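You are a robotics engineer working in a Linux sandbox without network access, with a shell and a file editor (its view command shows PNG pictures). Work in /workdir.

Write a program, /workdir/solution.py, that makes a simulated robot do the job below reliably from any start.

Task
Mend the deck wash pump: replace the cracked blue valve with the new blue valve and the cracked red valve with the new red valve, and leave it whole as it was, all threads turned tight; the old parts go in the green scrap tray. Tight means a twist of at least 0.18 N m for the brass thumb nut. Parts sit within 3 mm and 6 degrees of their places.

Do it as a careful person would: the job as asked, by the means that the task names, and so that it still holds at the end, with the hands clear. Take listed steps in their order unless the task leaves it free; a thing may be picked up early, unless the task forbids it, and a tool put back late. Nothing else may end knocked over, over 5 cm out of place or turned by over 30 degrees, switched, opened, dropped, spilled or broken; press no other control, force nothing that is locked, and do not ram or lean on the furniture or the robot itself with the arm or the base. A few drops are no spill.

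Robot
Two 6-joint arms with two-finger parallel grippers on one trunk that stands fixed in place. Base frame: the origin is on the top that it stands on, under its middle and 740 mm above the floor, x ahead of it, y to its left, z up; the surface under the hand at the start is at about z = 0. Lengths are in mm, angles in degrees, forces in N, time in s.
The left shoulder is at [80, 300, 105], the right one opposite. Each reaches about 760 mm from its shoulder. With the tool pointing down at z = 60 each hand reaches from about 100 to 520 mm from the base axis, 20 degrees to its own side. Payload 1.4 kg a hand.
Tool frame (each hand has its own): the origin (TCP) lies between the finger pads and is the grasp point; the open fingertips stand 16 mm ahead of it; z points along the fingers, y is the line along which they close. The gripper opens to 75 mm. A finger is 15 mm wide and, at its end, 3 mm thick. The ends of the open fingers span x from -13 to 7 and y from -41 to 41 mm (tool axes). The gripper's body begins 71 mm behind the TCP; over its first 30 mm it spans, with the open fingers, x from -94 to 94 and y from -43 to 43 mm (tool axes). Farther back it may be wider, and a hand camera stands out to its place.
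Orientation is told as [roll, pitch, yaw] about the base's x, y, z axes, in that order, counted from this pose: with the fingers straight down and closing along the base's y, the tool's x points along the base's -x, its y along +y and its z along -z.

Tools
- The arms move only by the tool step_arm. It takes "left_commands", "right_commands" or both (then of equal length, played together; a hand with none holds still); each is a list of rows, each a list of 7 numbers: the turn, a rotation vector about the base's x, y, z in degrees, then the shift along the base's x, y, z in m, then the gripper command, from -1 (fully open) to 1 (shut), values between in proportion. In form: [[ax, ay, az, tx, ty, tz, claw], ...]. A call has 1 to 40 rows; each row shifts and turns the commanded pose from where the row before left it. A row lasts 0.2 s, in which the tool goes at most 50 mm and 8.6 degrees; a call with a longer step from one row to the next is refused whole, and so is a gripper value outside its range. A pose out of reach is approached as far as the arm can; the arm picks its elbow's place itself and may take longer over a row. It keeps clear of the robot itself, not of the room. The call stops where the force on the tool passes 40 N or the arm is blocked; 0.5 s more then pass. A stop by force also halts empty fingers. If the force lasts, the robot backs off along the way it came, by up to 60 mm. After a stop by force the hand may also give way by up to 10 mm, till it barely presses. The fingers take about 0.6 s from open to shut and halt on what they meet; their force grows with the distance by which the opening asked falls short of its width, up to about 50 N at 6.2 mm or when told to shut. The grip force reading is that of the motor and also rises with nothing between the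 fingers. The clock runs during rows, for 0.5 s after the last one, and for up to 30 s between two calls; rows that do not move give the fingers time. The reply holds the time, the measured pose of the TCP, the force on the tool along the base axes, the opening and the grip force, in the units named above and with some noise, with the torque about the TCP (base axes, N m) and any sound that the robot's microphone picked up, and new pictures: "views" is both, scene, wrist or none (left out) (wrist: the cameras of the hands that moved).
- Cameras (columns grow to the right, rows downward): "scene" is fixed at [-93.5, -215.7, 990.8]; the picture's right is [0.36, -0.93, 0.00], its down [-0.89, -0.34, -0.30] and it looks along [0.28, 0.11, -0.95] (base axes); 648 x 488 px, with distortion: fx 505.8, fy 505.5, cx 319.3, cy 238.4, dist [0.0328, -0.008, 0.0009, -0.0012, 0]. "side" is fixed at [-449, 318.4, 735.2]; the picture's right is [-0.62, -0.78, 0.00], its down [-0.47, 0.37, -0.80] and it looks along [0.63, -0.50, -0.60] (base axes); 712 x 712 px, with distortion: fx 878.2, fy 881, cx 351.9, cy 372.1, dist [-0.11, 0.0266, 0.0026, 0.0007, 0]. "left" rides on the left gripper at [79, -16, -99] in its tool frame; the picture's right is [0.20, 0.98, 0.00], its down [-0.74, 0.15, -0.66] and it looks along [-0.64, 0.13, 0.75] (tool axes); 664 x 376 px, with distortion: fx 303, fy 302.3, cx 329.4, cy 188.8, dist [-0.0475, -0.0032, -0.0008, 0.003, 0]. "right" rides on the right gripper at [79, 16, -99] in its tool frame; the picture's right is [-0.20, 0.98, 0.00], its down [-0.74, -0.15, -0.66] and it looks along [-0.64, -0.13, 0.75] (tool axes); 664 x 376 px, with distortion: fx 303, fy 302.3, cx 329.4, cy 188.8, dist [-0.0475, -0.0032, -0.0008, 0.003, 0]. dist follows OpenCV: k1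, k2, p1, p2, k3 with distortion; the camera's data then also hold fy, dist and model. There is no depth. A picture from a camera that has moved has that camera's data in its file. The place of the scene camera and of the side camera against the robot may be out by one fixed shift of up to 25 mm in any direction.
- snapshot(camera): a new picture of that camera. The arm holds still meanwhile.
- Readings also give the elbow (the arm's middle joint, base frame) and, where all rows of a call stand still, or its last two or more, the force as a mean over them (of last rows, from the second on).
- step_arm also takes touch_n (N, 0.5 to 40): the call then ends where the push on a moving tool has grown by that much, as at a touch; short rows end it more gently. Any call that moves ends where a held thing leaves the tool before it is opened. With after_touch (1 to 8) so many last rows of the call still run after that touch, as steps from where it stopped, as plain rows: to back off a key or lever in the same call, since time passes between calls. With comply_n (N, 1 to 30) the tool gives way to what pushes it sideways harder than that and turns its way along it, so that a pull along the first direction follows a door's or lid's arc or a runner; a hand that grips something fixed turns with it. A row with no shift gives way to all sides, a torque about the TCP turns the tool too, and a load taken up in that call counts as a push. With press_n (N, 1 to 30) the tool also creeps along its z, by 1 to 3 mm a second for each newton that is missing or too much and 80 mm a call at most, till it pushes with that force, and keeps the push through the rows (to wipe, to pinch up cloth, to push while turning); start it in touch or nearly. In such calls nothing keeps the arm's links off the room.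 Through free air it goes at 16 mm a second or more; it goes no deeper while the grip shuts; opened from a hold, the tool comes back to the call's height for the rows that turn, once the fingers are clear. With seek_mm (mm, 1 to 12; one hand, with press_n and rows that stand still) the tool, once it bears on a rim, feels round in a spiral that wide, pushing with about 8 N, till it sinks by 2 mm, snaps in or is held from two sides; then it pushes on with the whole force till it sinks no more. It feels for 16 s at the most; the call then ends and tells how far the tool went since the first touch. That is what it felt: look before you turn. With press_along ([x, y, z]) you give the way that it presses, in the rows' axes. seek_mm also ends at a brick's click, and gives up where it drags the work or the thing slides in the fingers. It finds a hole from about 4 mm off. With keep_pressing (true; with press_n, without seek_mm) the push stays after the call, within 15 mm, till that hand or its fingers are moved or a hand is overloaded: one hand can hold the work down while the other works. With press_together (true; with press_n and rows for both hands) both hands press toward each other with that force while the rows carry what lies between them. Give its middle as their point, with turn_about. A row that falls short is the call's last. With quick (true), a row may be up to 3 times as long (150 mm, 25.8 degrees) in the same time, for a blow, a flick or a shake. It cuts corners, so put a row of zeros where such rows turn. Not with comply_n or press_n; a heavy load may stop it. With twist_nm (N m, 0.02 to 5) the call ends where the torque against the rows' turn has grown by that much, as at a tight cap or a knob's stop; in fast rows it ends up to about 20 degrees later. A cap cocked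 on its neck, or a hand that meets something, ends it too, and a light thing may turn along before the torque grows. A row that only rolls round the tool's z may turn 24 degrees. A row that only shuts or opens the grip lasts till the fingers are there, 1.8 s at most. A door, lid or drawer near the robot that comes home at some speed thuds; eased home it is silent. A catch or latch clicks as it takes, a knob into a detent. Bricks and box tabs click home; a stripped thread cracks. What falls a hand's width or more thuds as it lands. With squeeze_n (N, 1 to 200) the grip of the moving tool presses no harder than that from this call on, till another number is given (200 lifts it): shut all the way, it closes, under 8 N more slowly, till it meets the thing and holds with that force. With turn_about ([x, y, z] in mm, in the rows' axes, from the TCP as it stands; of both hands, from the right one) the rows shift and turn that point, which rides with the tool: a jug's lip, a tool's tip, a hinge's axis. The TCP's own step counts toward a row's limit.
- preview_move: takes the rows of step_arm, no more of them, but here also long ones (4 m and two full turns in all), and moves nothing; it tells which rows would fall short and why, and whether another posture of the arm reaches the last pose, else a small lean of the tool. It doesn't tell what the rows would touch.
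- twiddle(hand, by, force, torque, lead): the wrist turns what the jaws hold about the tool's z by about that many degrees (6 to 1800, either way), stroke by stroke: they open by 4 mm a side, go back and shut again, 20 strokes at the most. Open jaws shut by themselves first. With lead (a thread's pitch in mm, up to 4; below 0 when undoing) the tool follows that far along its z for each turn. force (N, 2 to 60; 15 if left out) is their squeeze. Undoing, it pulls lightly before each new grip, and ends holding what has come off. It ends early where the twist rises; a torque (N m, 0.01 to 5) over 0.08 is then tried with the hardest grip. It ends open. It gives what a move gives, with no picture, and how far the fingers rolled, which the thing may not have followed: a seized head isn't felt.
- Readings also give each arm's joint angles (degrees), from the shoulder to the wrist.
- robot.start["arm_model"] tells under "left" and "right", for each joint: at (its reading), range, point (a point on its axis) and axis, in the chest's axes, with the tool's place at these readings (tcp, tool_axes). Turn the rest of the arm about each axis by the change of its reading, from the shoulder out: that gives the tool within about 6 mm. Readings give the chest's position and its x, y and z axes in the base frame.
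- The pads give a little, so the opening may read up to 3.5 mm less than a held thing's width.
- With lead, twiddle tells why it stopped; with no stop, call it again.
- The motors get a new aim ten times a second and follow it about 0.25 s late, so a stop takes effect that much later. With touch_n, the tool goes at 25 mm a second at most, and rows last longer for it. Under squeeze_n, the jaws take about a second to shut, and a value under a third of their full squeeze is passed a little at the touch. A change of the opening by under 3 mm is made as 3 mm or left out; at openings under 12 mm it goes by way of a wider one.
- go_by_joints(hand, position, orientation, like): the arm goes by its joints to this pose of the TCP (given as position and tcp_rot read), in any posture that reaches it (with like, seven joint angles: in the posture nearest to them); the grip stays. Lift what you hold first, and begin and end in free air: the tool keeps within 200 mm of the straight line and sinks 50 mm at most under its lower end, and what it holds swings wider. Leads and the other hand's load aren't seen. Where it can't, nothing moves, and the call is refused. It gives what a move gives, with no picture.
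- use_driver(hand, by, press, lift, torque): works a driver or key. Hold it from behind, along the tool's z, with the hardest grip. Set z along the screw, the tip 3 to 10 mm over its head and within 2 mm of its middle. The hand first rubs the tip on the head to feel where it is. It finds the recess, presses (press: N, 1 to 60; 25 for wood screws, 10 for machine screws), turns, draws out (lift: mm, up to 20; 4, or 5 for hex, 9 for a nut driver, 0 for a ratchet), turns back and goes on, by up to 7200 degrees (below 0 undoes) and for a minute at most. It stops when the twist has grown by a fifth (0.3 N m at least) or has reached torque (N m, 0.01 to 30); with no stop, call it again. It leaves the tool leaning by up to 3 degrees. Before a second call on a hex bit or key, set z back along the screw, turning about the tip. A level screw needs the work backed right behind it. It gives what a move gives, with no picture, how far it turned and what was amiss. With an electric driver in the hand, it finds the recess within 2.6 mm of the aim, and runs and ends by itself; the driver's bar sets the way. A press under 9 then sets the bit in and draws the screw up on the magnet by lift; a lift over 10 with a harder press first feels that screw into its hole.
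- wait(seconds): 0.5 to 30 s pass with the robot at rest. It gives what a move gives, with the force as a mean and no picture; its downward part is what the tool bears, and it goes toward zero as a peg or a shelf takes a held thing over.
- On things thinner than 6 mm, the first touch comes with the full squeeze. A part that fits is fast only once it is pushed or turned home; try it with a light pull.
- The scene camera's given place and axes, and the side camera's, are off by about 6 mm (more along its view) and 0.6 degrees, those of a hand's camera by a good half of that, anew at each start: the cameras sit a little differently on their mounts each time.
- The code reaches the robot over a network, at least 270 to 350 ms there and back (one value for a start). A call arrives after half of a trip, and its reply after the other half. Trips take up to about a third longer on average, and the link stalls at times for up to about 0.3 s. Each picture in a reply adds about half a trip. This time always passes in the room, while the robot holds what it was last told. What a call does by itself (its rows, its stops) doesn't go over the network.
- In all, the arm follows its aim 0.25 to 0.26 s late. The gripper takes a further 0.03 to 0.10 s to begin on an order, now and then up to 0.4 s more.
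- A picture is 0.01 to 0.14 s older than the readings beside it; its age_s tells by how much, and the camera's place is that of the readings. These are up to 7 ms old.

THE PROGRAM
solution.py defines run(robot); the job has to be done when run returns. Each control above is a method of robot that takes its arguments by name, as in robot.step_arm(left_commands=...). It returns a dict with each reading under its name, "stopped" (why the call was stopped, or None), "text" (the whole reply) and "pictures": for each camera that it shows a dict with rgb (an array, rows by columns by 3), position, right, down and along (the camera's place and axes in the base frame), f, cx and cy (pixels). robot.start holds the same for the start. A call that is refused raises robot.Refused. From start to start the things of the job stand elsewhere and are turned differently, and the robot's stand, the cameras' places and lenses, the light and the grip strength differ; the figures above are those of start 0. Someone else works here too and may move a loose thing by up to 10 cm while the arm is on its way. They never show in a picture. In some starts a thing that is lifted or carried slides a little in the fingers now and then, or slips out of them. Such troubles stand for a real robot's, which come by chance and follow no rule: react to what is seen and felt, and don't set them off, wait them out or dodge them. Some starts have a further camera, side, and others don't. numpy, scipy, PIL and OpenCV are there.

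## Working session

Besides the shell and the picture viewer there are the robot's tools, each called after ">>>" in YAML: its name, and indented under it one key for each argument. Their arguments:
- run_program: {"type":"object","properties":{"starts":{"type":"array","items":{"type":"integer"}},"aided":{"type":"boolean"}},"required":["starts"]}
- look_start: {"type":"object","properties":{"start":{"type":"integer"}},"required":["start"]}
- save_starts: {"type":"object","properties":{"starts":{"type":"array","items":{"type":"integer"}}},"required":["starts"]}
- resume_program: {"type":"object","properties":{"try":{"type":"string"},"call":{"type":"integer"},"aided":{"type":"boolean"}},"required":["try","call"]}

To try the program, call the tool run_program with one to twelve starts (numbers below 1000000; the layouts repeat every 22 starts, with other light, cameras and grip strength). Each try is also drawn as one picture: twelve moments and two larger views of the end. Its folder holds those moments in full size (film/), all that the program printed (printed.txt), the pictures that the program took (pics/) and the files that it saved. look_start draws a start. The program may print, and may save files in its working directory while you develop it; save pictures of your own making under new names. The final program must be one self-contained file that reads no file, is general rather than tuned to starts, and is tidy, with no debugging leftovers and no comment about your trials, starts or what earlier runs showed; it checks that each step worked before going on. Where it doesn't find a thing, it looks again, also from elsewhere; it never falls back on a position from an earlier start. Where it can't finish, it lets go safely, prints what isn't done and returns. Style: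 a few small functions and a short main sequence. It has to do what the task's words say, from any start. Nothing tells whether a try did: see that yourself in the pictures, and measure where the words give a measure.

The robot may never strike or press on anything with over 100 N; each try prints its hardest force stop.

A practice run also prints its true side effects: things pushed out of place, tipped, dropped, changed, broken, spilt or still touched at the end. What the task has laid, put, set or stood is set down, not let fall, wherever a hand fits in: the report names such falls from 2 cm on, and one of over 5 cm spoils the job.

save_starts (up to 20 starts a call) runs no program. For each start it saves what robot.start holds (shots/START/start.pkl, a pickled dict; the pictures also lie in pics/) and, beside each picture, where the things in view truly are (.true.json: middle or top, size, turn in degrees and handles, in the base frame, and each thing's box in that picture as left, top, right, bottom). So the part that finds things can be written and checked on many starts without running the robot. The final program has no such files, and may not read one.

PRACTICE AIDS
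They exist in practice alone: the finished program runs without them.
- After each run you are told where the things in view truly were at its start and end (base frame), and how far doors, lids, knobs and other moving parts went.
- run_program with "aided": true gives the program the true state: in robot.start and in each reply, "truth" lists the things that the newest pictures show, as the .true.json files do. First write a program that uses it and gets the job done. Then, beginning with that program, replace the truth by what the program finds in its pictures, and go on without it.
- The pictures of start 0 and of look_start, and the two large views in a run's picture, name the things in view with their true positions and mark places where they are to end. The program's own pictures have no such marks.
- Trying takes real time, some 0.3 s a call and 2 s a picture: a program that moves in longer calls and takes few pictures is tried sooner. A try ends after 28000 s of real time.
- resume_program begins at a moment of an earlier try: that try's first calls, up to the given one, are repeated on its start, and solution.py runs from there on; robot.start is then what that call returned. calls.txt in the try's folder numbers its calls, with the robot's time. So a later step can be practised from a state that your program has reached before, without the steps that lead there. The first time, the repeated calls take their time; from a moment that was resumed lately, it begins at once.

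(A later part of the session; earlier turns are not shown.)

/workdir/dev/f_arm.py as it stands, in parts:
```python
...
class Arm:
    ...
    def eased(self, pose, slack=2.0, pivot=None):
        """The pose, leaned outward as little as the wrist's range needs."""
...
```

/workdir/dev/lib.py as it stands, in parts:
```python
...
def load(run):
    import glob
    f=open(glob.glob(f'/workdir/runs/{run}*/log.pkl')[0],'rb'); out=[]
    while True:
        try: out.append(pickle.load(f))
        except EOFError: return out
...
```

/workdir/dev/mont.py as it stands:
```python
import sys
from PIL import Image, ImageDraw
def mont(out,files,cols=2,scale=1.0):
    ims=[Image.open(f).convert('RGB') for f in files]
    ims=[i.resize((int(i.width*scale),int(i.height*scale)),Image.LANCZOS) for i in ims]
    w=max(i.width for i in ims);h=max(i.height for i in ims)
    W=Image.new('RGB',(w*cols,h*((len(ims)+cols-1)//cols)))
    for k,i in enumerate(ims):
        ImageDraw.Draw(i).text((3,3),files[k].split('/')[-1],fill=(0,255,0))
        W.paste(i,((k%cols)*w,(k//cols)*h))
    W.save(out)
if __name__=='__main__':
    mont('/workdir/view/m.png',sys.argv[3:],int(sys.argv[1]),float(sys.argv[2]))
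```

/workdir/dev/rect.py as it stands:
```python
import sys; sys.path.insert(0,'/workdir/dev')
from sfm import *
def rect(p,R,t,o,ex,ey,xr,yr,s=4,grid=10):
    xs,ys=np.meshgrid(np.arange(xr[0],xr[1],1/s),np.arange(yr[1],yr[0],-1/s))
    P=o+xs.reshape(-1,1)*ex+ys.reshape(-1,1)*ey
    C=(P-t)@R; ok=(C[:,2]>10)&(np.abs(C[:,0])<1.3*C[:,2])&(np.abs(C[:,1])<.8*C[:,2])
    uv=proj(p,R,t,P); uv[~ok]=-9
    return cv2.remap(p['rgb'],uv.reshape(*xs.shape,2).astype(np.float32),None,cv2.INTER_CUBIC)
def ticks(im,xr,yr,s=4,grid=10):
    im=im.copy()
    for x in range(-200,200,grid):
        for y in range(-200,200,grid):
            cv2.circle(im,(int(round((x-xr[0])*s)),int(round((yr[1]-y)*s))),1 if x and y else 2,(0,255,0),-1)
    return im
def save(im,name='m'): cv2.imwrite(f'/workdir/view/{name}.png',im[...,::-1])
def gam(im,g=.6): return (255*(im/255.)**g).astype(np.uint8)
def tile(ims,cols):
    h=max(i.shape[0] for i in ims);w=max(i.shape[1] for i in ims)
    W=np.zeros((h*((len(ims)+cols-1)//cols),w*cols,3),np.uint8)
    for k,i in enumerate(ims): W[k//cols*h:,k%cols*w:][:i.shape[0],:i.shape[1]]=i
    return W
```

```bash
cd /workdir
grep -v 'step_ar' runs/011_start0/out.txt | cut -c1-160 | tail -n +7; python3 - <<'E'
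import sys; sys.path.insert(0,'dev')
from lib import *
from rect import tile,save,gam
L=load('011_start0')
S=[(i,list(r['pictures'].values())[0]['rgb']) for i,(n,k,r) in enumerate(L) if n=='snapshot']
print([i for i,_ in S])
save(tile([gam(im,.8) for i,im in S[-16:-7]],3))
print([t for t in L[S[-14][0]][2]['truth'] if 'valve' in t['name']])
E
```

```text
[d007 #24] pump right 0.63 368 [ 0.11  0.13  0.09 -0.78 -0.05  0.12]
[d008 #26] pump right 0.71 206 [ 0.02  0.11  0.29 -0.35  0.29 -0.9 ]
stroke 0 up 0.749874473479764
[d009 #31] pump right 0.45 261 [-0.26 -0.12  0.07 -0.53 -0.1   0.84]
stroke 1 up 1.2730710519708168
stroke 2 up -0.10689525017525625
stroke 3 up 0.7333325816857439
stroke 4 up 0.38222856914580916
stroke 5 up 1.2131525507819845
stroke 6 up 1.4058026825108527
stroke 7 up 2.376218859756449
  up 2.7931925852528536
stroke 8 up 3.898271632243933
  up 6.100192570338805
[d010 #52] pump right 0.55 292 [ 0.18  0.05 -0.01 -0.98 -0.29 -0.01]
[d011 #52] lifted nut [  0.75  -0.68   0.03  58.27  -1.02 137.21] 0.46 tool [ -0.2   -0.3  164.82  57.57  -0.51 157.84]
touch stopped in row 10 (right hand): the force on the tool changed by as much as was asked; the commanded pose now lies on the row's line, as far along as the 
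[ 250.28 -384.83   -2.14]
[d012 #68] pump left 0.44 275 [ 1.4  -1.41  0.73  2.04  1.64  4.2 ]
[d013 #70] pump left 0.61 364 [-1.22 -1.02  0.19 -0.98 -0.08  1.47]
stroke 0 up -1.32987993763561
[d014 #75] pump left 0.56 150 [ 0.38 -0.16  0.33 -0.09 -0.54  0.52]
stroke 1 up -0.7544405285461835
stroke 2 up -1.2250474225022572
stroke 3 up -1.1235846748029132
stroke 4 up -0.5015351255066776
stroke 5 up -1.2346394648564285
stroke 6 up -0.9878090158890132
stroke 7 up 1.7912184931610113
  up 2.106675379937286
stroke 8 up 3.516140035413912
  up 4.998486908717183
[d015 #96] pump left 0.44 283 [ 0.48 -0.24 -0.03  0.03  0.87  0.99]
[d016 #96] lifted nut [  3.42  -1.36   0.02 -59.21  -1.79 136.9 ] 0.53 tool [  3.2   -8.46  48.94 -58.61  -1.24 156.96]
touch None [150.05 171.97  44.07]
[150.05 171.97  44.07]
KEEP h199 at call 111
lean 30.652171257171666
[d017 #113] pump left 0.49 138 [ 0.17 -0.05 -0.14 -0.16 -0.22 -0.24]
touch None [261.86 199.92  68.47]
KEEP v199 at call 137
[d018 #139] pump right 0.57 183 [-0.04 -0.31 -0.12  0.15 -0.32 -0.07]
[d019 #141] pump right 0.69 210 [-0.03 -0.35 -0.07 -0.26 -0.18  0.23]
[d020 #143] pump right 0.59 205 [-0.09  0.08 -0.04 -0.53  0.27 -1.23]
[d021 #145] pump right 0.59 200 [-0.07 -0.05  0.2  -1.56 -0.74 -1.  ]
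[d022 #147] pump right 0.60 119 [ 0.12 -0.02  0.07 -0.16 -1.1   0.1 ]
[d023 #149] pump right 0.54 136 [-0.08  0.23  0.16  1.   -0.39  0.61]
[d024 #151] pump right 0.62 223 [-0.17  0.1   0.06  0.95 -0.25  0.42]
[d025 #153] pump right 0.57 151 [-0.19  0.03  0.13  0.27  0.13 -1.22]
[5, 8, 11, 15, 18, 21, 24, 26, 31, 52, 56, 60, 62, 64, 68, 70, 75, 96, 102, 106, 108, 110, 113, 116, 118, 120, 122, 124, 126, 132, 134, 136, 139, 141, 143, 145, 147, 149, 151, 153, 155, 157, 159, 161, 163, 165, 167, 169, 171]
[{'name': 'new blue valve', 'centre': [1.0, -126.0, 13.0], 'size': [24.0, 24.0, 25.0], 'yaw': -89.0, 'tilt': 0, 'foot_top_z': [0.0, 25.0]}, {'name': 'new red valve', 'centre': [63.0, -74.0, 13.0], 'size': [24.0, 24.0, 25.0], 'yaw': -58.0, 'tilt': 0, 'foot_top_z': [0.0, 25.0]}, {'name': 'cracked blue valve', 'centre': [208.0, -29.0, 103.0], 'size': [24.0, 24.0, 25.0], 'yaw': -107.0, 'tilt': 0, 'foot_top_z': [90.0, 115.0]}, {'name': 'cracked red valve', 'centre': [194.0, -73.0, 103.0], 'size': [24.0, 24.0, 25.0], 'yaw': -107.0, 'tilt': 0, 'foot_top_z': [90.0, 115.0]}]
```

View /workdir/view/m.png

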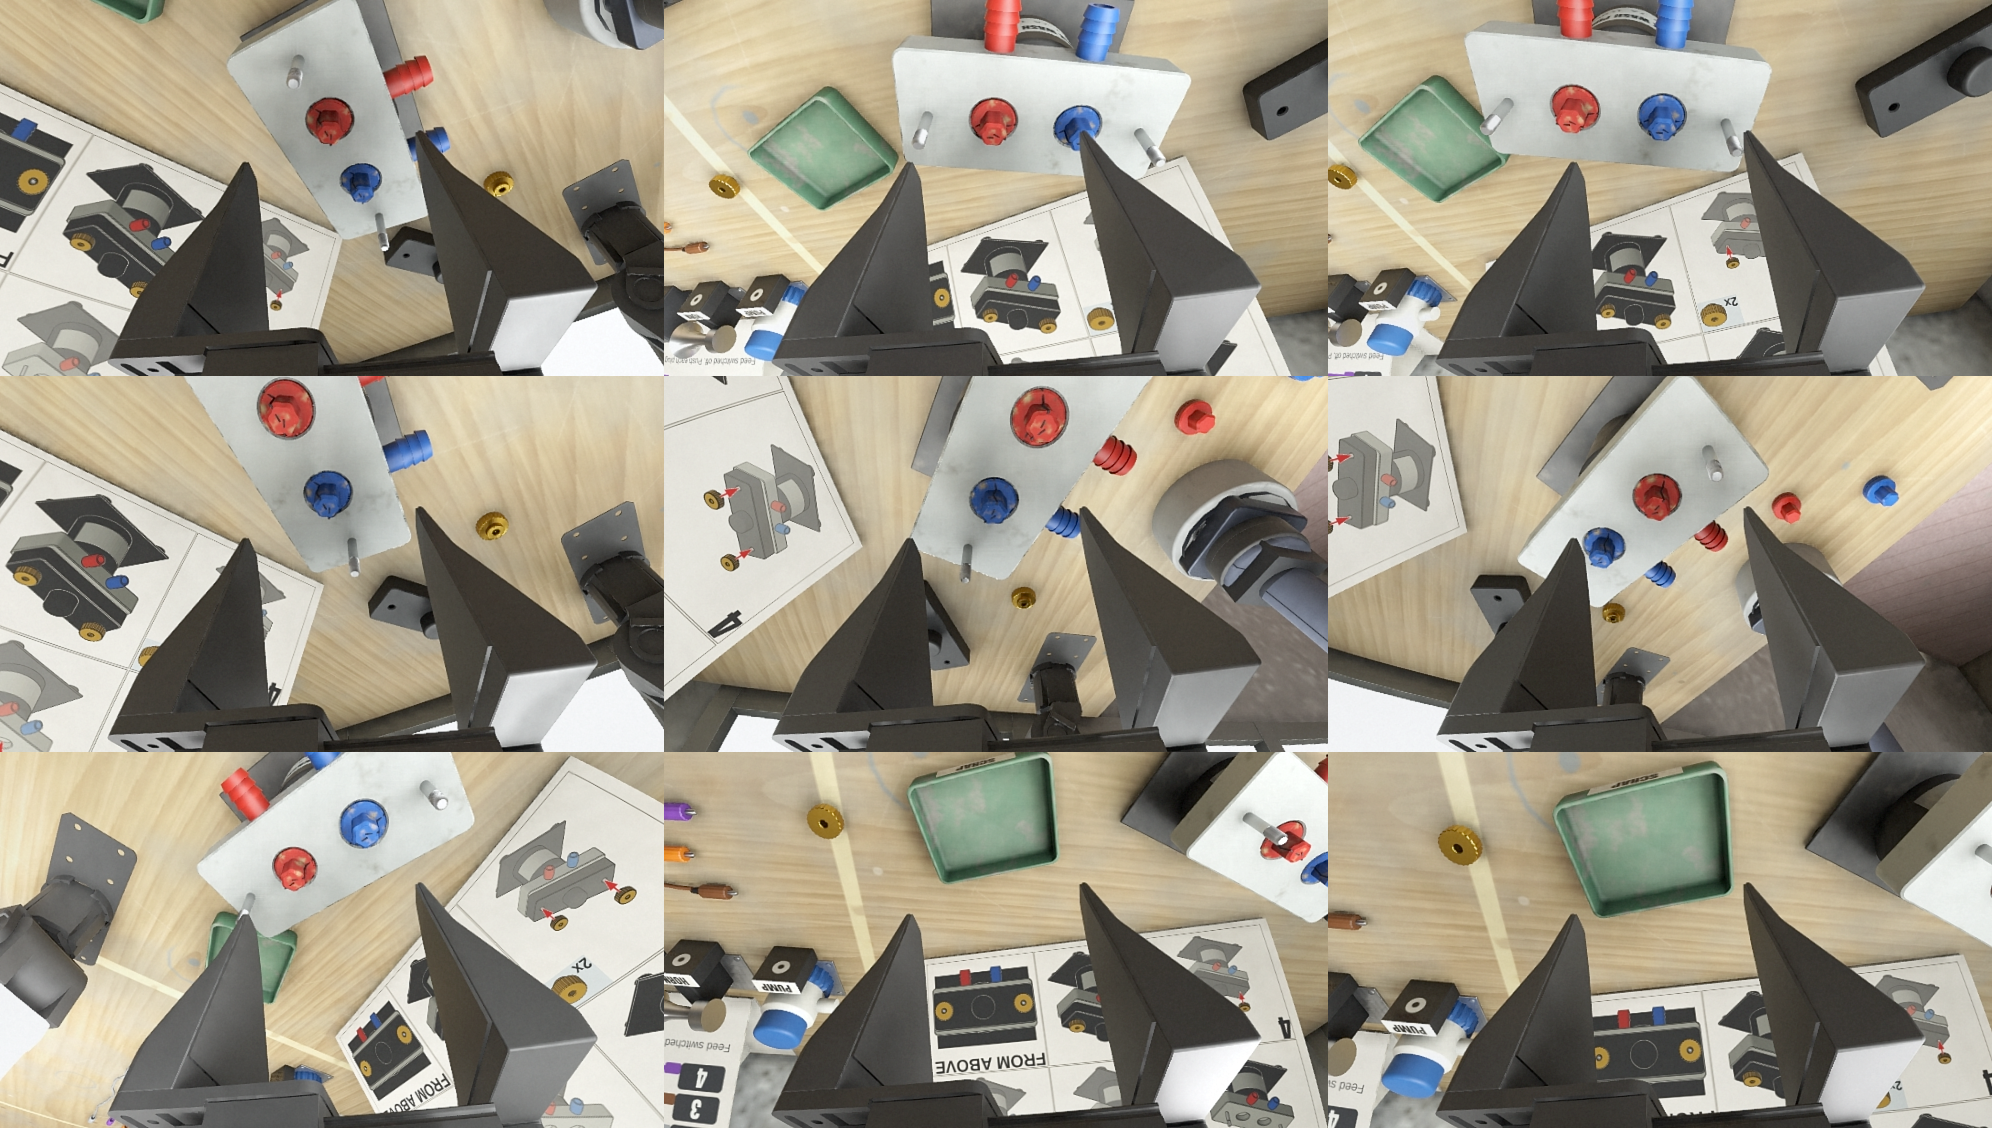

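```bash
cd /workdir; grep -n '^\[d00[1-6]' runs/011_start0/out.txt | cut -c1-150; awk '/#3 /,/#12 /' runs/011_start0/out.txt | cut -c1-260; awk '/#66 /,/#137 /' runs/011_start0/out.txt | cut -c1-330 | sed 's/step_ar //' | grep -v "^stroke\|#7[6-9]\|#8[0-7]"
```

```text
5:[d001 #5] pump left 0.29 147 [ -0.94  -5.38   0.78 -18.19 -24.37   0.35]
8:[d002 #8] pump left 0.37 103 [ -4.2   -2.5   -0.82 -28.14  -8.28  -7.3 ]
11:[d003 #11] pump left 0.09 54 [  2.29   1.02   2.86  -8.42 -26.5    3.36]
15:[d004 #15] pump right 0.59 333 [-0.53  1.08  4.35 -8.16 -9.24  5.1 ]
18:[d005 #18] pump right 0.54 266 [-0.03  0.13 -0.13  0.01 -0.25 -0.94]
21:[d006 #21] pump right 0.59 276 [-0.15  0.13  0.07 -0.09 -0.57  0.8 ]
  #3 step_ar l  t10.0 p[184.3, 1.7, 201.3] q4 79.3 F[-1.1, 1.5, -1.3] Mz -0.01 w75.0/0.1  
  #4 step_ar l  t11.3 p[184.3, 1.6, 201.3] q4 79.3 F[-0.1, 1.3, -1.1] Mz -0.02 w75.0/0.0  
[d001 #5] pump left 0.29 147 [ -0.94  -5.38   0.78 -18.19 -24.37   0.35]
  #6 step_ar l  t15.0 p[207.4, -35.2, 196.8] q4 71.6 F[0.0, -0.1, 0.4] Mz 0.01 w75.0/0.0  
  #7 step_ar l  t16.2 p[207.3, -35.2, 196.8] q4 71.6 F[0.2, 0.4, 0.3] Mz 0.06 w75.0/0.1  
[d002 #8] pump left 0.37 103 [ -4.2   -2.5   -0.82 -28.14  -8.28  -7.3 ]
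  #9 step_ar l  t20.8 p[190.0, -32.2, 188.5] q4 75.0 F[1.0, -0.7, -0.7] Mz 0.02 w75.0/0.0  
  #10 step_ar l  t22.1 p[190.0, -32.2, 188.5] q4 75.0 F[1.6, -0.2, 0.3] Mz 0.01 w75.0/0.0  
[d003 #11] pump left 0.09 54 [  2.29   1.02   2.86  -8.42 -26.5    3.36]
  #12 step_ar l  t27.9 p[245.8, 292.6, 184.3] q4 83.5 F[0.8, 0.1, 0.6] Mz 0.05 w75.0/0.1  
  #66 l  t155.9 p[232.2, 28.8, 171.3] q4 83.7 F[1.0, -1.4, 2.0] Mz 0.05 w38.1/0.1  
  #67 l  t157.2 p[232.4, 32.2, 156.7] q4 85.1 F[-0.2, -1.1, 1.2] Mz 0.01 w38.1/0.1  
[d012 #68] pump left 0.44 275 [ 1.4  -1.41  0.73  2.04  1.64  4.2 ]
  #69 l {'quick': True} t160.4 p[233.2, 30.4, 147.0] q4 86.0 F[0.6, -1.6, 0.5] Mz 0.02 w38.1/0.0  
[d013 #70] pump left 0.61 364 [-1.22 -1.02  0.19 -0.98 -0.08  1.47]
  #71 l  t162.5 p[234.9, 31.7, 139.9] q4 86.2 F[0.3, 0.0, 0.2] Mz -0.03 w38.1/0.1  
  #72 l  t163.8 p[234.9, 31.8, 139.9] q4 86.2 F[-0.9, 0.5, 0.4] Mz 0.02 w38.1/0.1  
  #73 l  t165.1 p[235.2, 31.9, 139.3] q4 86.1 F[-1.3, 1.2, -1.1] Mz 0.02 w38.1/0.1  
  #74 l {'squeeze_n': 25, 'quick': True} t169.0 p[231.1, 26.4, 138.5] q4 85.6 F[-0.1, -3.0, 0.7] Mz -0.03 w26.1/23.9  
[d014 #75] pump left 0.56 150 [ 0.38 -0.16  0.33 -0.09 -0.54  0.52]
  #88 l {'quick': True} t220.3 p[234.5, 32.2, 143.4] q4 86.9 F[0.0, -1.0, -0.1] Mz 0.01 w36.0/0.1  
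  #89 l {'squeeze_n': 25, 'quick': True} t224.2 p[231.1, 27.5, 146.5] q4 87.0 F[1.0, -2.8, -2.9] Mz -0.08 w26.1/21.6  
  #90 l  t225.7 p[231.1, 27.7, 146.6] q4 86.4 F[0.4, -3.7, -7.4] Mz -0.05 w26.1/21.4  
  up 2.106675379937286
  #91 l {'quick': True} t229.6 p[235.8, 30.8, 145.9] q4 87.3 F[0.8, -1.7, 0.7] Mz 0.01 w36.3/0.1  
  #92 l {'squeeze_n': 25, 'quick': True} t234.0 p[230.3, 28.0, 148.7] q4 86.9 F[0.5, -1.0, -0.1] Mz 0.04 w26.1/22.2  
  #93 l  t235.5 p[230.5, 27.8, 150.1] q4 86.9 F[0.1, 0.5, -0.8] Mz 0.03 w26.1/22.0  
  up 4.998486908717183
  #94 l  t236.8 p[230.9, 28.1, 154.5] q4 86.6 F[0.8, -0.7, -0.3] Mz 0.0 w26.1/22.3  
  #95 l {'quick': True} t239.0 p[230.5, 29.4, 158.1] q4 83.9 F[-0.6, 1.2, -1.9] Mz -0.01 w26.1/22.6  
[d015 #96] pump left 0.44 283 [ 0.48 -0.24 -0.03  0.03  0.87  0.99]
[d016 #96] lifted nut [  3.42  -1.36   0.02 -59.21  -1.79 136.9 ] 0.53 tool [  3.2   -8.46  48.94 -58.61  -1.24 156.96]
  #97 l  t242.0 p[244.1, 71.4, 160.7] q4 85.6 F[0.7, -1.6, -0.1] Mz 0.03 w26.1/22.8  
  #98 l  t244.5 p[144.1, 191.6, 132.6] q4 81.2 F[0.4, -0.5, 0.4] Mz -0.04 w26.1/22.0  
  #99 l  t246.9 p[141.3, 192.5, 67.7] q4 66.5 F[0.2, -0.6, -0.4] Mz 0.0 w26.1/22.2  left hand out of reach, approached as far as the arm can: row 7 (row 7: the arm would meet the robot's body; short by 11.0 mm and 0.0 degrees)
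  #100 l  t248.0 p[141.2, 192.5, 67.7] q4 66.5 F[0.8, 0.2, 0.5] Mz 0.01 w26.1/22.5  left hand out of reach, approached as far as the arm can: row 1 (row 1: the arm would meet the robot's body; short by 10.0 mm and 0.0 degrees)
  #101 l  t249.1 p[141.2, 192.6, 67.7] q4 66.5 F[0.6, -0.4, -0.5] Mz -0.01 w26.1/22.2  left hand out of reach, approached as far as the arm can: row 1 (row 1: the arm would meet the robot's body; short by 10.0 mm and 0.0 degrees)
  #103 l {'touch_n': 4} t257.3 p[141.1, 192.7, 67.5] q4 66.5 F[-0.2, -0.3, -1.0] Mz 0.0 w26.1/21.8  
touch None [150.05 171.97  44.07]
  #104 l  t258.6 p[141.1, 192.7, 67.5] q4 66.5 F[1.0, 0.2, -0.2] Mz 0.0 w26.1/22.4  
[150.05 171.97  44.07]
  #105 l  t259.8 p[140.2, 192.7, 67.3] q4 66.5 F[-1.3, 0.7, 0.2] Mz -0.01 w45.0/0.0  
  #107 l  t261.4 p[140.2, 192.6, 67.3] q4 66.5 F[-0.6, 0.5, 0.2] Mz 0.0 w45.0/0.1  left hand out of reach, approached as far as the arm can: row 1 (row 1: the arm would meet the robot's body; short by 14.0 mm and 0.0 degrees)
  #109 l  t263.9 p[141.7, 190.5, 143.4] q4 83.8 F[0.3, 0.6, 0.3] Mz -0.03 w45.0/0.0  
  #111 l  t267.5 p[227.5, 306.3, 184.5] q4 86.0 F[-0.3, 0.1, -0.9] Mz 0.02 w45.0/0.0  
KEEP h199 at call 111
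lean 30.652171257171666
  #112 l  t272.0 p[216.6, -26.1, 170.8] q4 60.7 F[-0.5, 1.5, -1.4] Mz -0.02 w52.2/0.1  
[d017 #113] pump left 0.49 138 [ 0.17 -0.05 -0.14 -0.16 -0.22 -0.24]
  #114 l  t274.8 p[218.5, -28.0, 133.7] q4 52.3 F[0.1, -0.8, 1.3] Mz -0.02 w52.2/0.0  
  #115 l  t276.1 p[219.2, -26.8, 132.9] q4 51.9 F[0.5, -1.3, 1.3] Mz 0.01 w52.2/0.0  
  #117 l {'squeeze_n': 40} t278.4 p[219.6, -28.3, 133.9] q4 51.9 F[0.3, -0.6, 2.6] Mz -0.01 w32.4/38.7  
  #119 l  t280.6 p[218.7, -27.6, 140.2] q4 53.4 F[0.1, 1.1, -2.7] Mz 0.0 w32.4/38.3  
  #121 l  t283.3 p[219.7, -27.2, 156.2] q4 57.2 F[-1.4, 0.2, -2.9] Mz -0.04 w32.4/38.2  
  #123 l  t286.0 p[218.9, -25.2, 170.3] q4 61.0 F[-0.8, 1.0, -2.6] Mz -0.02 w32.4/38.6  
  #125 l  t291.4 p[244.0, 218.0, 171.2] q4 67.7 F[0.6, 0.2, -1.4] Mz -0.04 w32.4/38.3  
  #127 l  t295.0 p[245.7, 217.6, 61.4] q4 42.6 F[2.5, -1.6, 1.2] Mz 0.09 w32.4/38.0  left hand out of reach, approached as far as the arm can: row 10 (row 10: the arm would meet the robot's body; short by 5.0 mm and 0.0 degrees)
  #128 l  t296.1 p[245.7, 217.7, 61.3] q4 42.6 F[2.4, -0.8, 0.7] Mz 0.12 w32.4/38.7  left hand out of reach, approached as far as the arm can: row 1 (row 1: the arm would meet the robot's body; short by 10.0 mm and 0.0 degrees)
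  #129 l  t297.2 p[245.7, 217.7, 61.3] q4 42.6 F[1.4, -1.7, -0.2] Mz 0.1 w32.4/38.3  left hand out of reach, approached as far as the arm can: row 1 (row 1: the arm would meet the robot's body; short by 9.0 mm and 0.0 degrees)
  #130 l {'touch_n': 5} t302.9 p[246.0, 217.4, 60.9] q4 42.2 F[1.5, -0.9, 0.1] Mz 0.03 w32.4/38.0  
touch None [261.86 199.92  68.47]
  #131 l  t304.1 p[246.0, 217.3, 60.9] q4 42.2 F[0.3, -0.2, 0.1] Mz 0.0 w60.3/0.0  
  #133 l  t306.0 p[244.3, 217.5, 81.1] q4 47.8 F[-1.0, 0.9, -0.3] Mz -0.02 w60.3/0.0  
  #135 l  t308.2 p[245.5, 217.5, 141.1] q4 61.0 F[-0.6, 0.7, -1.8] Mz -0.01 w60.3/0.1  
  #137 l  t311.1 p[226.7, 308.5, 184.6] q4 85.9 F[-1.1, -0.2, -0.7] Mz 0.0 w60.3/0.1  
```

```bash
cd /workdir; python3 dev/mont.py 2 0.7 runs/011_start0/dbg/d00[123].jpg runs/011_start0/dbg/d012.jpg; python3 - <<'E'
import pickle,numpy as np
np.set_printoptions(precision=2,suppress=True,linewidth=200)
for n in('v199','v173'):
    c=pickle.load(open(f'dev/state_{n}.pkl','rb'))[0]; print(c['values'][:15]); print(c['values'][15:30],c['values'][30:],c['mean'][30:])
E
grep '^\[d' runs/011_start16/out.txt | cut -c1-100 | head -20
```

```text
[-2.42  0.57  0.31  0.27 -0.75  3.46  0.1   0.15  0.07  0.12 -0.02  0.1  -0.31  0.3   2.96]
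[ 2.8  -0.73  0.5  -5.86  0.15 -0.99  0.07  0.07  0.08 -0.21  0.4   0.3   0.82 -1.58 -3.5 ] [-109.14  211.83  -52.91] [-105.85  205.14  -45.85]
[-0.28  1.63 -0.41  0.66  0.86 -2.03  0.17  0.11  0.04 -0.22  0.01  0.04 -0.3  -2.78 -2.33]
[ 2.26  0.15 -0.42 -1.88  2.73 -2.58  0.09  0.07  0.06 -0.18  0.18  0.25 -2.   -1.18  2.13] [-72.76 179.81  -2.67] [-71.53 157.82  18.38]
[d001 #5] pump left 0.44 242 [ -2.61  -1.95   2.98  16.02 -15.31  -4.35]
[d002 #8] pump left 0.47 186 [-0.5  -0.12  0.43  0.06 -2.72 -1.11]
[d003 #11] pump left 0.38 246 [-0.49 -0.38 -0.02  0.3  -0.08 -0.25]
[d004 #15] pump right 0.44 277 [ 1.32  1.65 -2.23 -5.56 -5.53  6.96]
[d005 #18] pump right 0.42 236 [ 0.08  0.02 -0.12 -1.37 -2.03 -0.92]
[d006 #21] pump right 0.49 217 [-0.51  0.08  0.2   0.62 -1.02  1.35]
[d007 #24] pump right 0.43 317 [-0.2  -0.22  0.34 -0.54 -0.65 -1.28]
[d008 #26] pump right 0.50 130 [ 0.06  0.18  0.19 -0.48 -0.83 -1.4 ]
[d009 #30] pump right 0.45 282 [-0.28 -0.61  0.01 -0.35  0.61  1.41]
[d010 #50] pump right 0.31 200 [-0.47 -0.36  0.55  0.23  1.37  0.01]
[d011 #50] lifted nut [ -2.66  -1.77  -0.03  58.38  -1.   140.48] 0.46 tool [  1.18   0.28 132.73  5
[d012 #67] pump left 0.36 154 [ 0.18 -0.34  0.66  0.23  0.    0.97]
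[d013 #69] pump left 0.39 201 [-0.4  -0.11  0.78 -1.18 -0.35  0.81]
[d014 #73] pump left 0.42 156 [-0.12 -0.24  0.63  0.39 -0.27  0.34]
[d015 #94] pump left 0.46 193 [ 0.01 -0.11  0.12 -0.68 -0.06  0.13]
[d016 #94] lifted nut [ -0.52   3.74  -0.   -60.3   -0.09 139.27] 0.38 tool [ -0.06  -0.3    5.66 -5
[d017 #111] pump left 0.58 171 [ 0.25  0.15  0.44 -0.01 -0.92 -0.11]
[d018 #138] pump right 0.46 167 [ 0.1  -0.03  0.56  0.96  0.08 -0.18]
[d019 #140] pump right 0.46 173 [-0.15 -0.09  0.51  0.32 -0.21 -0.59]
[d020 #142] pump right 0.52 181 [-0.41  0.15  0.37  0.81  0.07 -1.05]
```

View /workdir/view/m.png

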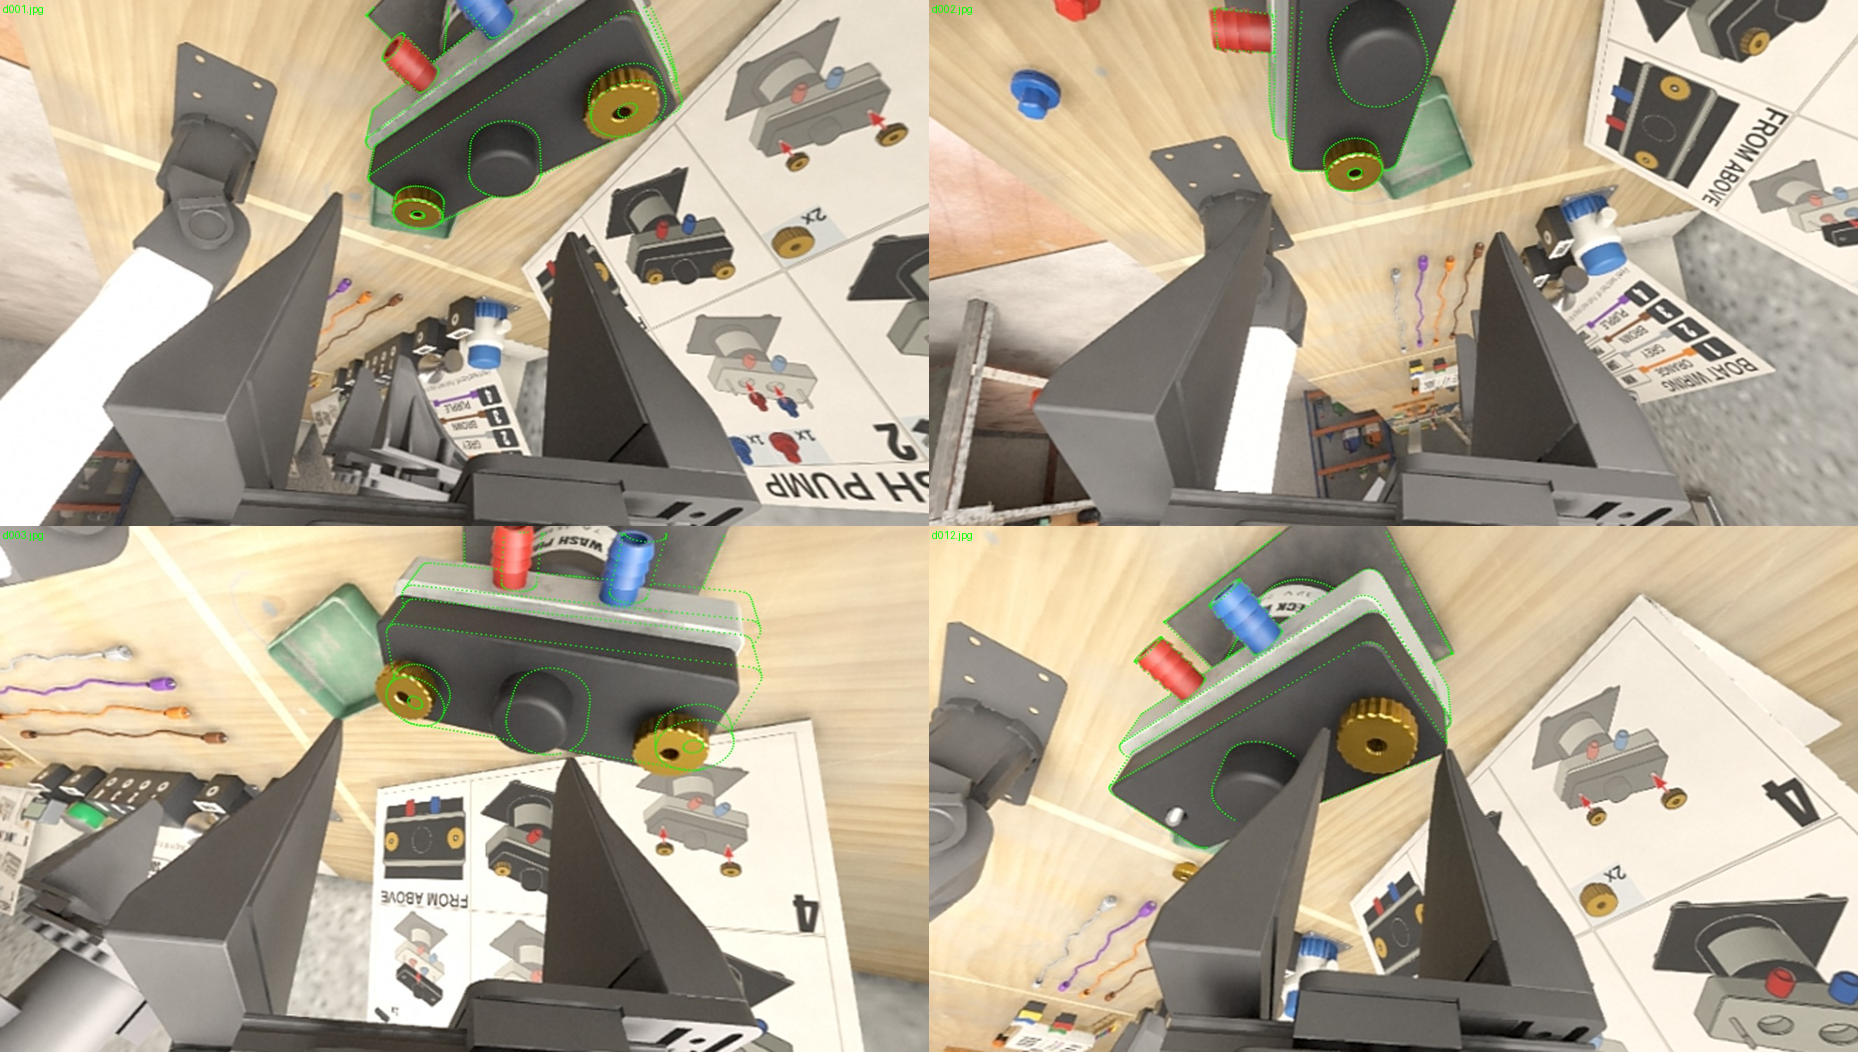

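```bash
cd /workdir
cat dev/dims.py; python3 - <<'E'
import sys; sys.path.insert(0,'dev')
from lib import *
from rect import tile,save,gam
L=load('011_start0'); M=load('011_start16')
def crop(L,i,u,v,h=45,s=5):
    im=list(L[i][2]['pictures'].values())[0]['rgb']; u=min(max(u,h),664-h); v=min(max(v,h),376-h)
    return cv2.resize(gam(im[v-h:v+h,u-h:u+h],.8),None,fx=s,fy=s,interpolation=cv2.INTER_CUBIC)
ims=[crop(L,143,330,120),crop(L,143,415,125),crop(L,149,375,45),crop(L,143,260,125)]
for K in (L,M):
    S=[i for i,(n,k,r) in enumerate(K) if n=='snapshot']
    for i in S[-4:-1]:
        ims.append(cv2.resize(gam(list(K[i][2]['pictures'].values())[0]['rgb'][:300,180:480],.8),None,fx=1.5,fy=1.5,interpolation=cv2.INTER_CUBIC))
ims+=[crop(L,134,330,150,90,2.5),crop(L,62,330,130)]
save(tile(ims,4))
E
grep -c . runs/011_start16/out.txt; grep 'reach' runs/011_start*/out.txt | cut -c1-250 | tail -12
```

```text
import sys; sys.path.insert(0,'/workdir/dev')
exec(open('/workdir/dev/a_geo.py').read()); exec(open('/workdir/dev/c_view.py').read())
import lib,pickle,functools
from rect import tile,save,gam,views
from scipy.spatial import cKDTree
FS=[(14.4,6.2,-4.7,0,2.7),(0,6.3,-17.7,0,5.3),(-12.5,6.5,-29,.8,7.4),(-48,6.5,-61,3,22)]
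@functools.lru_cache(None)
def fingers(w):
    sec=lambda sg:[[(x,sg*(y+w/2),z) for x,y in ((n,i),(n,o),(f,i),(f,i+1.0))] for z,n,f,i,o in FS]
    return Shape([sec(sg)[k]+sec(sg)[k+1] for sg in(-1,1) for k in range(3)],plain=[prism(36,70,1,-95,-64)+(-20,0,0)]+[[(x,sg*(y+w/2),z) for x in(7,-60) for y in (3,24) for z in(-48,-70)] for sg in(-1,1)],seamless=True)
def draw(view,items,g=.7,s=2,col=(0,255,0)):
    im=cv2.resize(gam(view.rgb,g),None,fx=s,fy=s,interpolation=cv2.INTER_CUBIC)
    for k,(sh,po) in enumerate(items):
        _,px,_,_=view.contour(sh,po,items[:k]+items[k+1:])
        for u,v in px: cv2.circle(im,(int(round(((u+.5)*s-.5)*16)),int(round(((v+.5)*s-.5)*16))),10,col,-1,cv2.LINE_AA,4)
    return im
def fit_dims(make,d0,sig,obs,cov,rounds=4,reach=2.5):
    """obs: list of [view,pose,others]; per-view free pose with covariance cov about its given pose"""
    names=list(d0); d=np.array([d0[k] for k in names],float); dstart=d.copy(); sg=np.array([sig.get(k,3) for k in names])
    for it in range(rounds):
        sh=make(**dict(zip(names,d))); key=lambda r:np.c_[r[:,:3],3*(r[:,3:6]/norm(r[:,3:6],axis=1,keepdims=True))**2]
        alt=[make(**dict(zip(names,d+e*.05))) for e in np.eye(len(d))]; trees=[cKDTree(key(a.rows)) for a in alt]
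        H=np.diag(1/sg**2); g=(dstart-d)/sg**2; shares=[]
        for o in obs:
            vw,P0,oth=o[:3]; f=refine(vw,sh,P0,cov,oth,start=o[3] if len(o)>3 else None); o[3:]=[f.pose]; shares.append(f.share)
            if f.share<.25: continue
            pts,st=sh.outline(apply(inv(f.pose),vw.camera[:3,3])); st=st[vw.sees(apply(f.pose,pts),[(sh,f.pose),*oth])]
            pts,px,nr,ln=vw.contour(sh,f.pose,oth); off,cl=vw.nearest_edges(px,nr,reach); w=cl*ln/(1+(off/(reach/2))**2)**2
            J=[]; u=st/norm(st,axis=1,keepdims=True)
            for a,t in zip(alt,trees):
                dl=a.rows[t.query(key(np.c_[pts,st]))[1],:3]-pts; dl-=u*(dl*u).sum(1,keepdims=True); dl[norm(dl,axis=1)>.2]=0
                J.append(((vw.project(apply(f.pose,pts+dl))-px)*nr).sum(1)/.05)
            for e in np.eye(6): J.append(((vw.project(apply(f.pose@from_twist(e*.01),pts))-px)*nr).sum(1)/.01)
            J=np.array(J).T; A=J.T*w@J; b=J.T*w@off; n=len(d); A[n:,n:]+=inv(cov); b[n:]-=inv(cov)@to_twist(inv(P0)@f.pose)
            K=A[:n,n:]@inv(A[n:,n:]); H+=A[:n,:n]-K@A[n:,:n]; g+=b[:n]-K@b[n:]
        d+=np.linalg.solve(H,g)
        print('share',np.round(np.percentile(shares,[0,10,50,90]),2))
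    print({k:(round(float(a),2),round(float(b),2)) for k,a,b in zip(names,d,np.sqrt(np.diag(inv(H))))})
    return dict(zip(names,d))
175
runs/011_start0/out.txt:  #101 step_ar l  t249.1 p[141.2, 192.6, 67.7] q4 66.5 F[0.6, -0.4, -0.5] Mz -0.01 w26.1/22.2  left hand out of reach, approached as far as the arm can: row 1 (row 1: the arm would meet the robot's body; short by 10.0 mm and 0
runs/011_start0/out.txt:  #107 step_ar l  t261.4 p[140.2, 192.6, 67.3] q4 66.5 F[-0.6, 0.5, 0.2] Mz 0.0 w45.0/0.1  left hand out of reach, approached as far as the arm can: row 1 (row 1: the arm would meet the robot's body; short by 14.0 mm and 0.0 d
runs/011_start0/out.txt:  #127 step_ar l  t295.0 p[245.7, 217.6, 61.4] q4 42.6 F[2.5, -1.6, 1.2] Mz 0.09 w32.4/38.0  left hand out of reach, approached as far as the arm can: row 10 (row 10: the arm would meet the robot's body; short by 5.0 mm and 0.
runs/011_start0/out.txt:  #128 step_ar l  t296.1 p[245.7, 217.7, 61.3] q4 42.6 F[2.4, -0.8, 0.7] Mz 0.12 w32.4/38.7  left hand out of reach, approached as far as the arm can: row 1 (row 1: the arm would meet the robot's body; short by 10.0 mm and 0.0
runs/011_start0/out.txt:  #129 step_ar l  t297.2 p[245.7, 217.7, 61.3] q4 42.6 F[1.4, -1.7, -0.2] Mz 0.1 w32.4/38.3  left hand out of reach, approached as far as the arm can: row 1 (row 1: the arm would meet the robot's body; short by 9.0 mm and 0.0 
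runs/011_start0/out.txt:  #164 step_ar r  t357.8 p[54.9, -73.0, 148.7] q4 79.9 F[0.4, 0.9, 0.7] Mz 0.02 w74.7/0.0  right hand out of reach, approached as far as the arm can: row 2 (row 2: the arm would meet the robot's body; short by 23.0 mm and 0.0 
runs/011_start0/out.txt:  #166 step_ar r  t359.4 p[54.9, -73.0, 148.7] q4 79.9 F[0.5, 0.9, 0.2] Mz 0.0 w74.7/0.1  right hand out of reach, approached as far as the arm can: row 1 (row 1: the arm would meet the robot's body; short by 22.0 mm and 0.0 d
runs/011_start0/out.txt:  #168 step_ar r  t361.1 p[54.9, -73.1, 148.7] q4 79.9 F[-0.9, 1.6, 0.6] Mz -0.02 w74.7/0.0  right hand out of reach, approached as far as the arm can: row 1 (row 1: the arm would meet the robot's body; short by 20.0 mm and 6.
runs/011_start16/out.txt:  #97 step_ar l  t241.3 p[140.0, 176.0, 51.9] q4 59.9 F[0.2, -0.6, -0.2] Mz 0.0 w26.9/21.0  left hand out of reach, approached as far as the arm can: row 7 (row 7: the arm would meet the robot's body; short by 6.0 mm and 0.0 
runs/011_start16/out.txt:  #98 step_ar l  t242.4 p[139.9, 176.2, 51.8] q4 59.9 F[0.4, -1.2, 0.2] Mz 0.03 w26.9/20.9  left hand out of reach, approached as far as the arm can: row 1 (row 1: the arm would meet the robot's body; short by 9.0 mm and 0.0 
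runs/011_start16/out.txt:  #99 step_ar l  t243.5 p[139.9, 176.2, 51.7] q4 59.9 F[1.1, -1.3, -0.7] Mz -0.03 w26.9/21.2  left hand out of reach, approached as far as the arm can: row 1 (row 1: the arm would meet the robot's body; short by 8.0 mm and 0.
runs/011_start16/out.txt:  #167 step_ar r  t352.3 p[61.0, -147.2, 59.7] q4 61.6 F[-0.9, 9.0, 7.8] Mz -0.15 w74.9/0.0  right hand out of reach, approached as far as the arm can: row 2 (row 2: the arm would meet the robot's body; short by 4.0 mm and 7.
```

View /workdir/view/m.png

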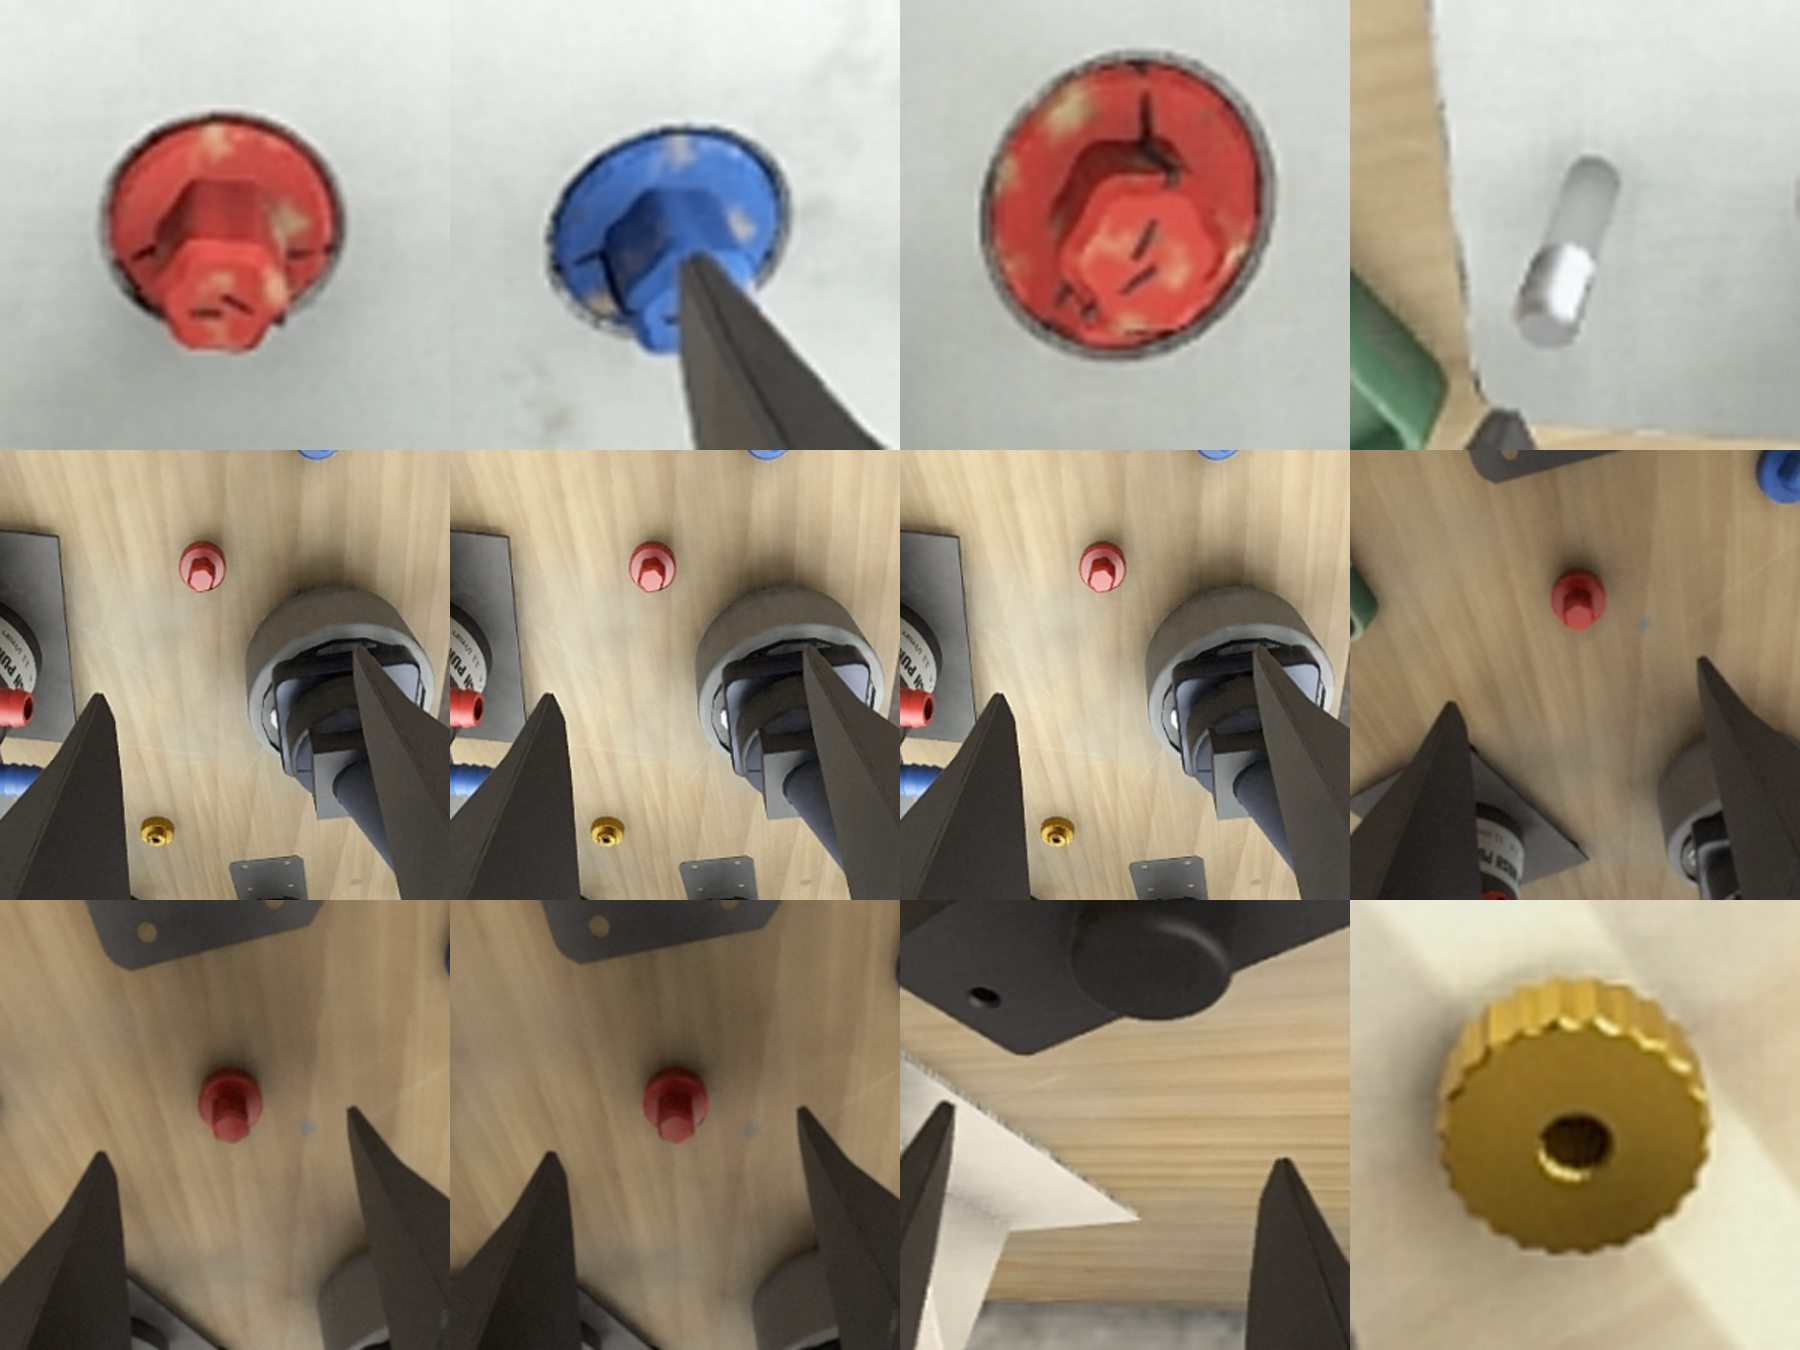

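```bash
cd /workdir; ls runs/011_start0/film runs/011_start16/film; python3 - <<'E'
import cv2,glob,numpy as np,sys
sys.path.insert(0,'dev')
from rect import tile,save,gam
fs=sorted(glob.glob('shots/*/pics/*side.png'))[:4]
print(fs)
save(tile([gam(cv2.imread(f)[...,::-1],.7) for f in fs[:4]],2))
E
```

```text
runs/011_start0/film:
00_0s.png
01_17s.png
02_42s.png
03_60s.png
04_84s.png
05_114s.png
06_139s.png
07_178s.png
08_213s.png
09_249s.png
10_311s.png
11_364s.png

runs/011_start16/film:
00_0s.png
01_20s.png
02_43s.png
03_63s.png
04_86s.png
05_109s.png
06_140s.png
07_169s.png
08_205s.png
09_242s.png
10_306s.png
11_355s.png
['shots/0/pics/000_side.png', 'shots/1/pics/000_side.png', 'shots/10/pics/000_side.png', 'shots/11/pics/000_side.png']
```

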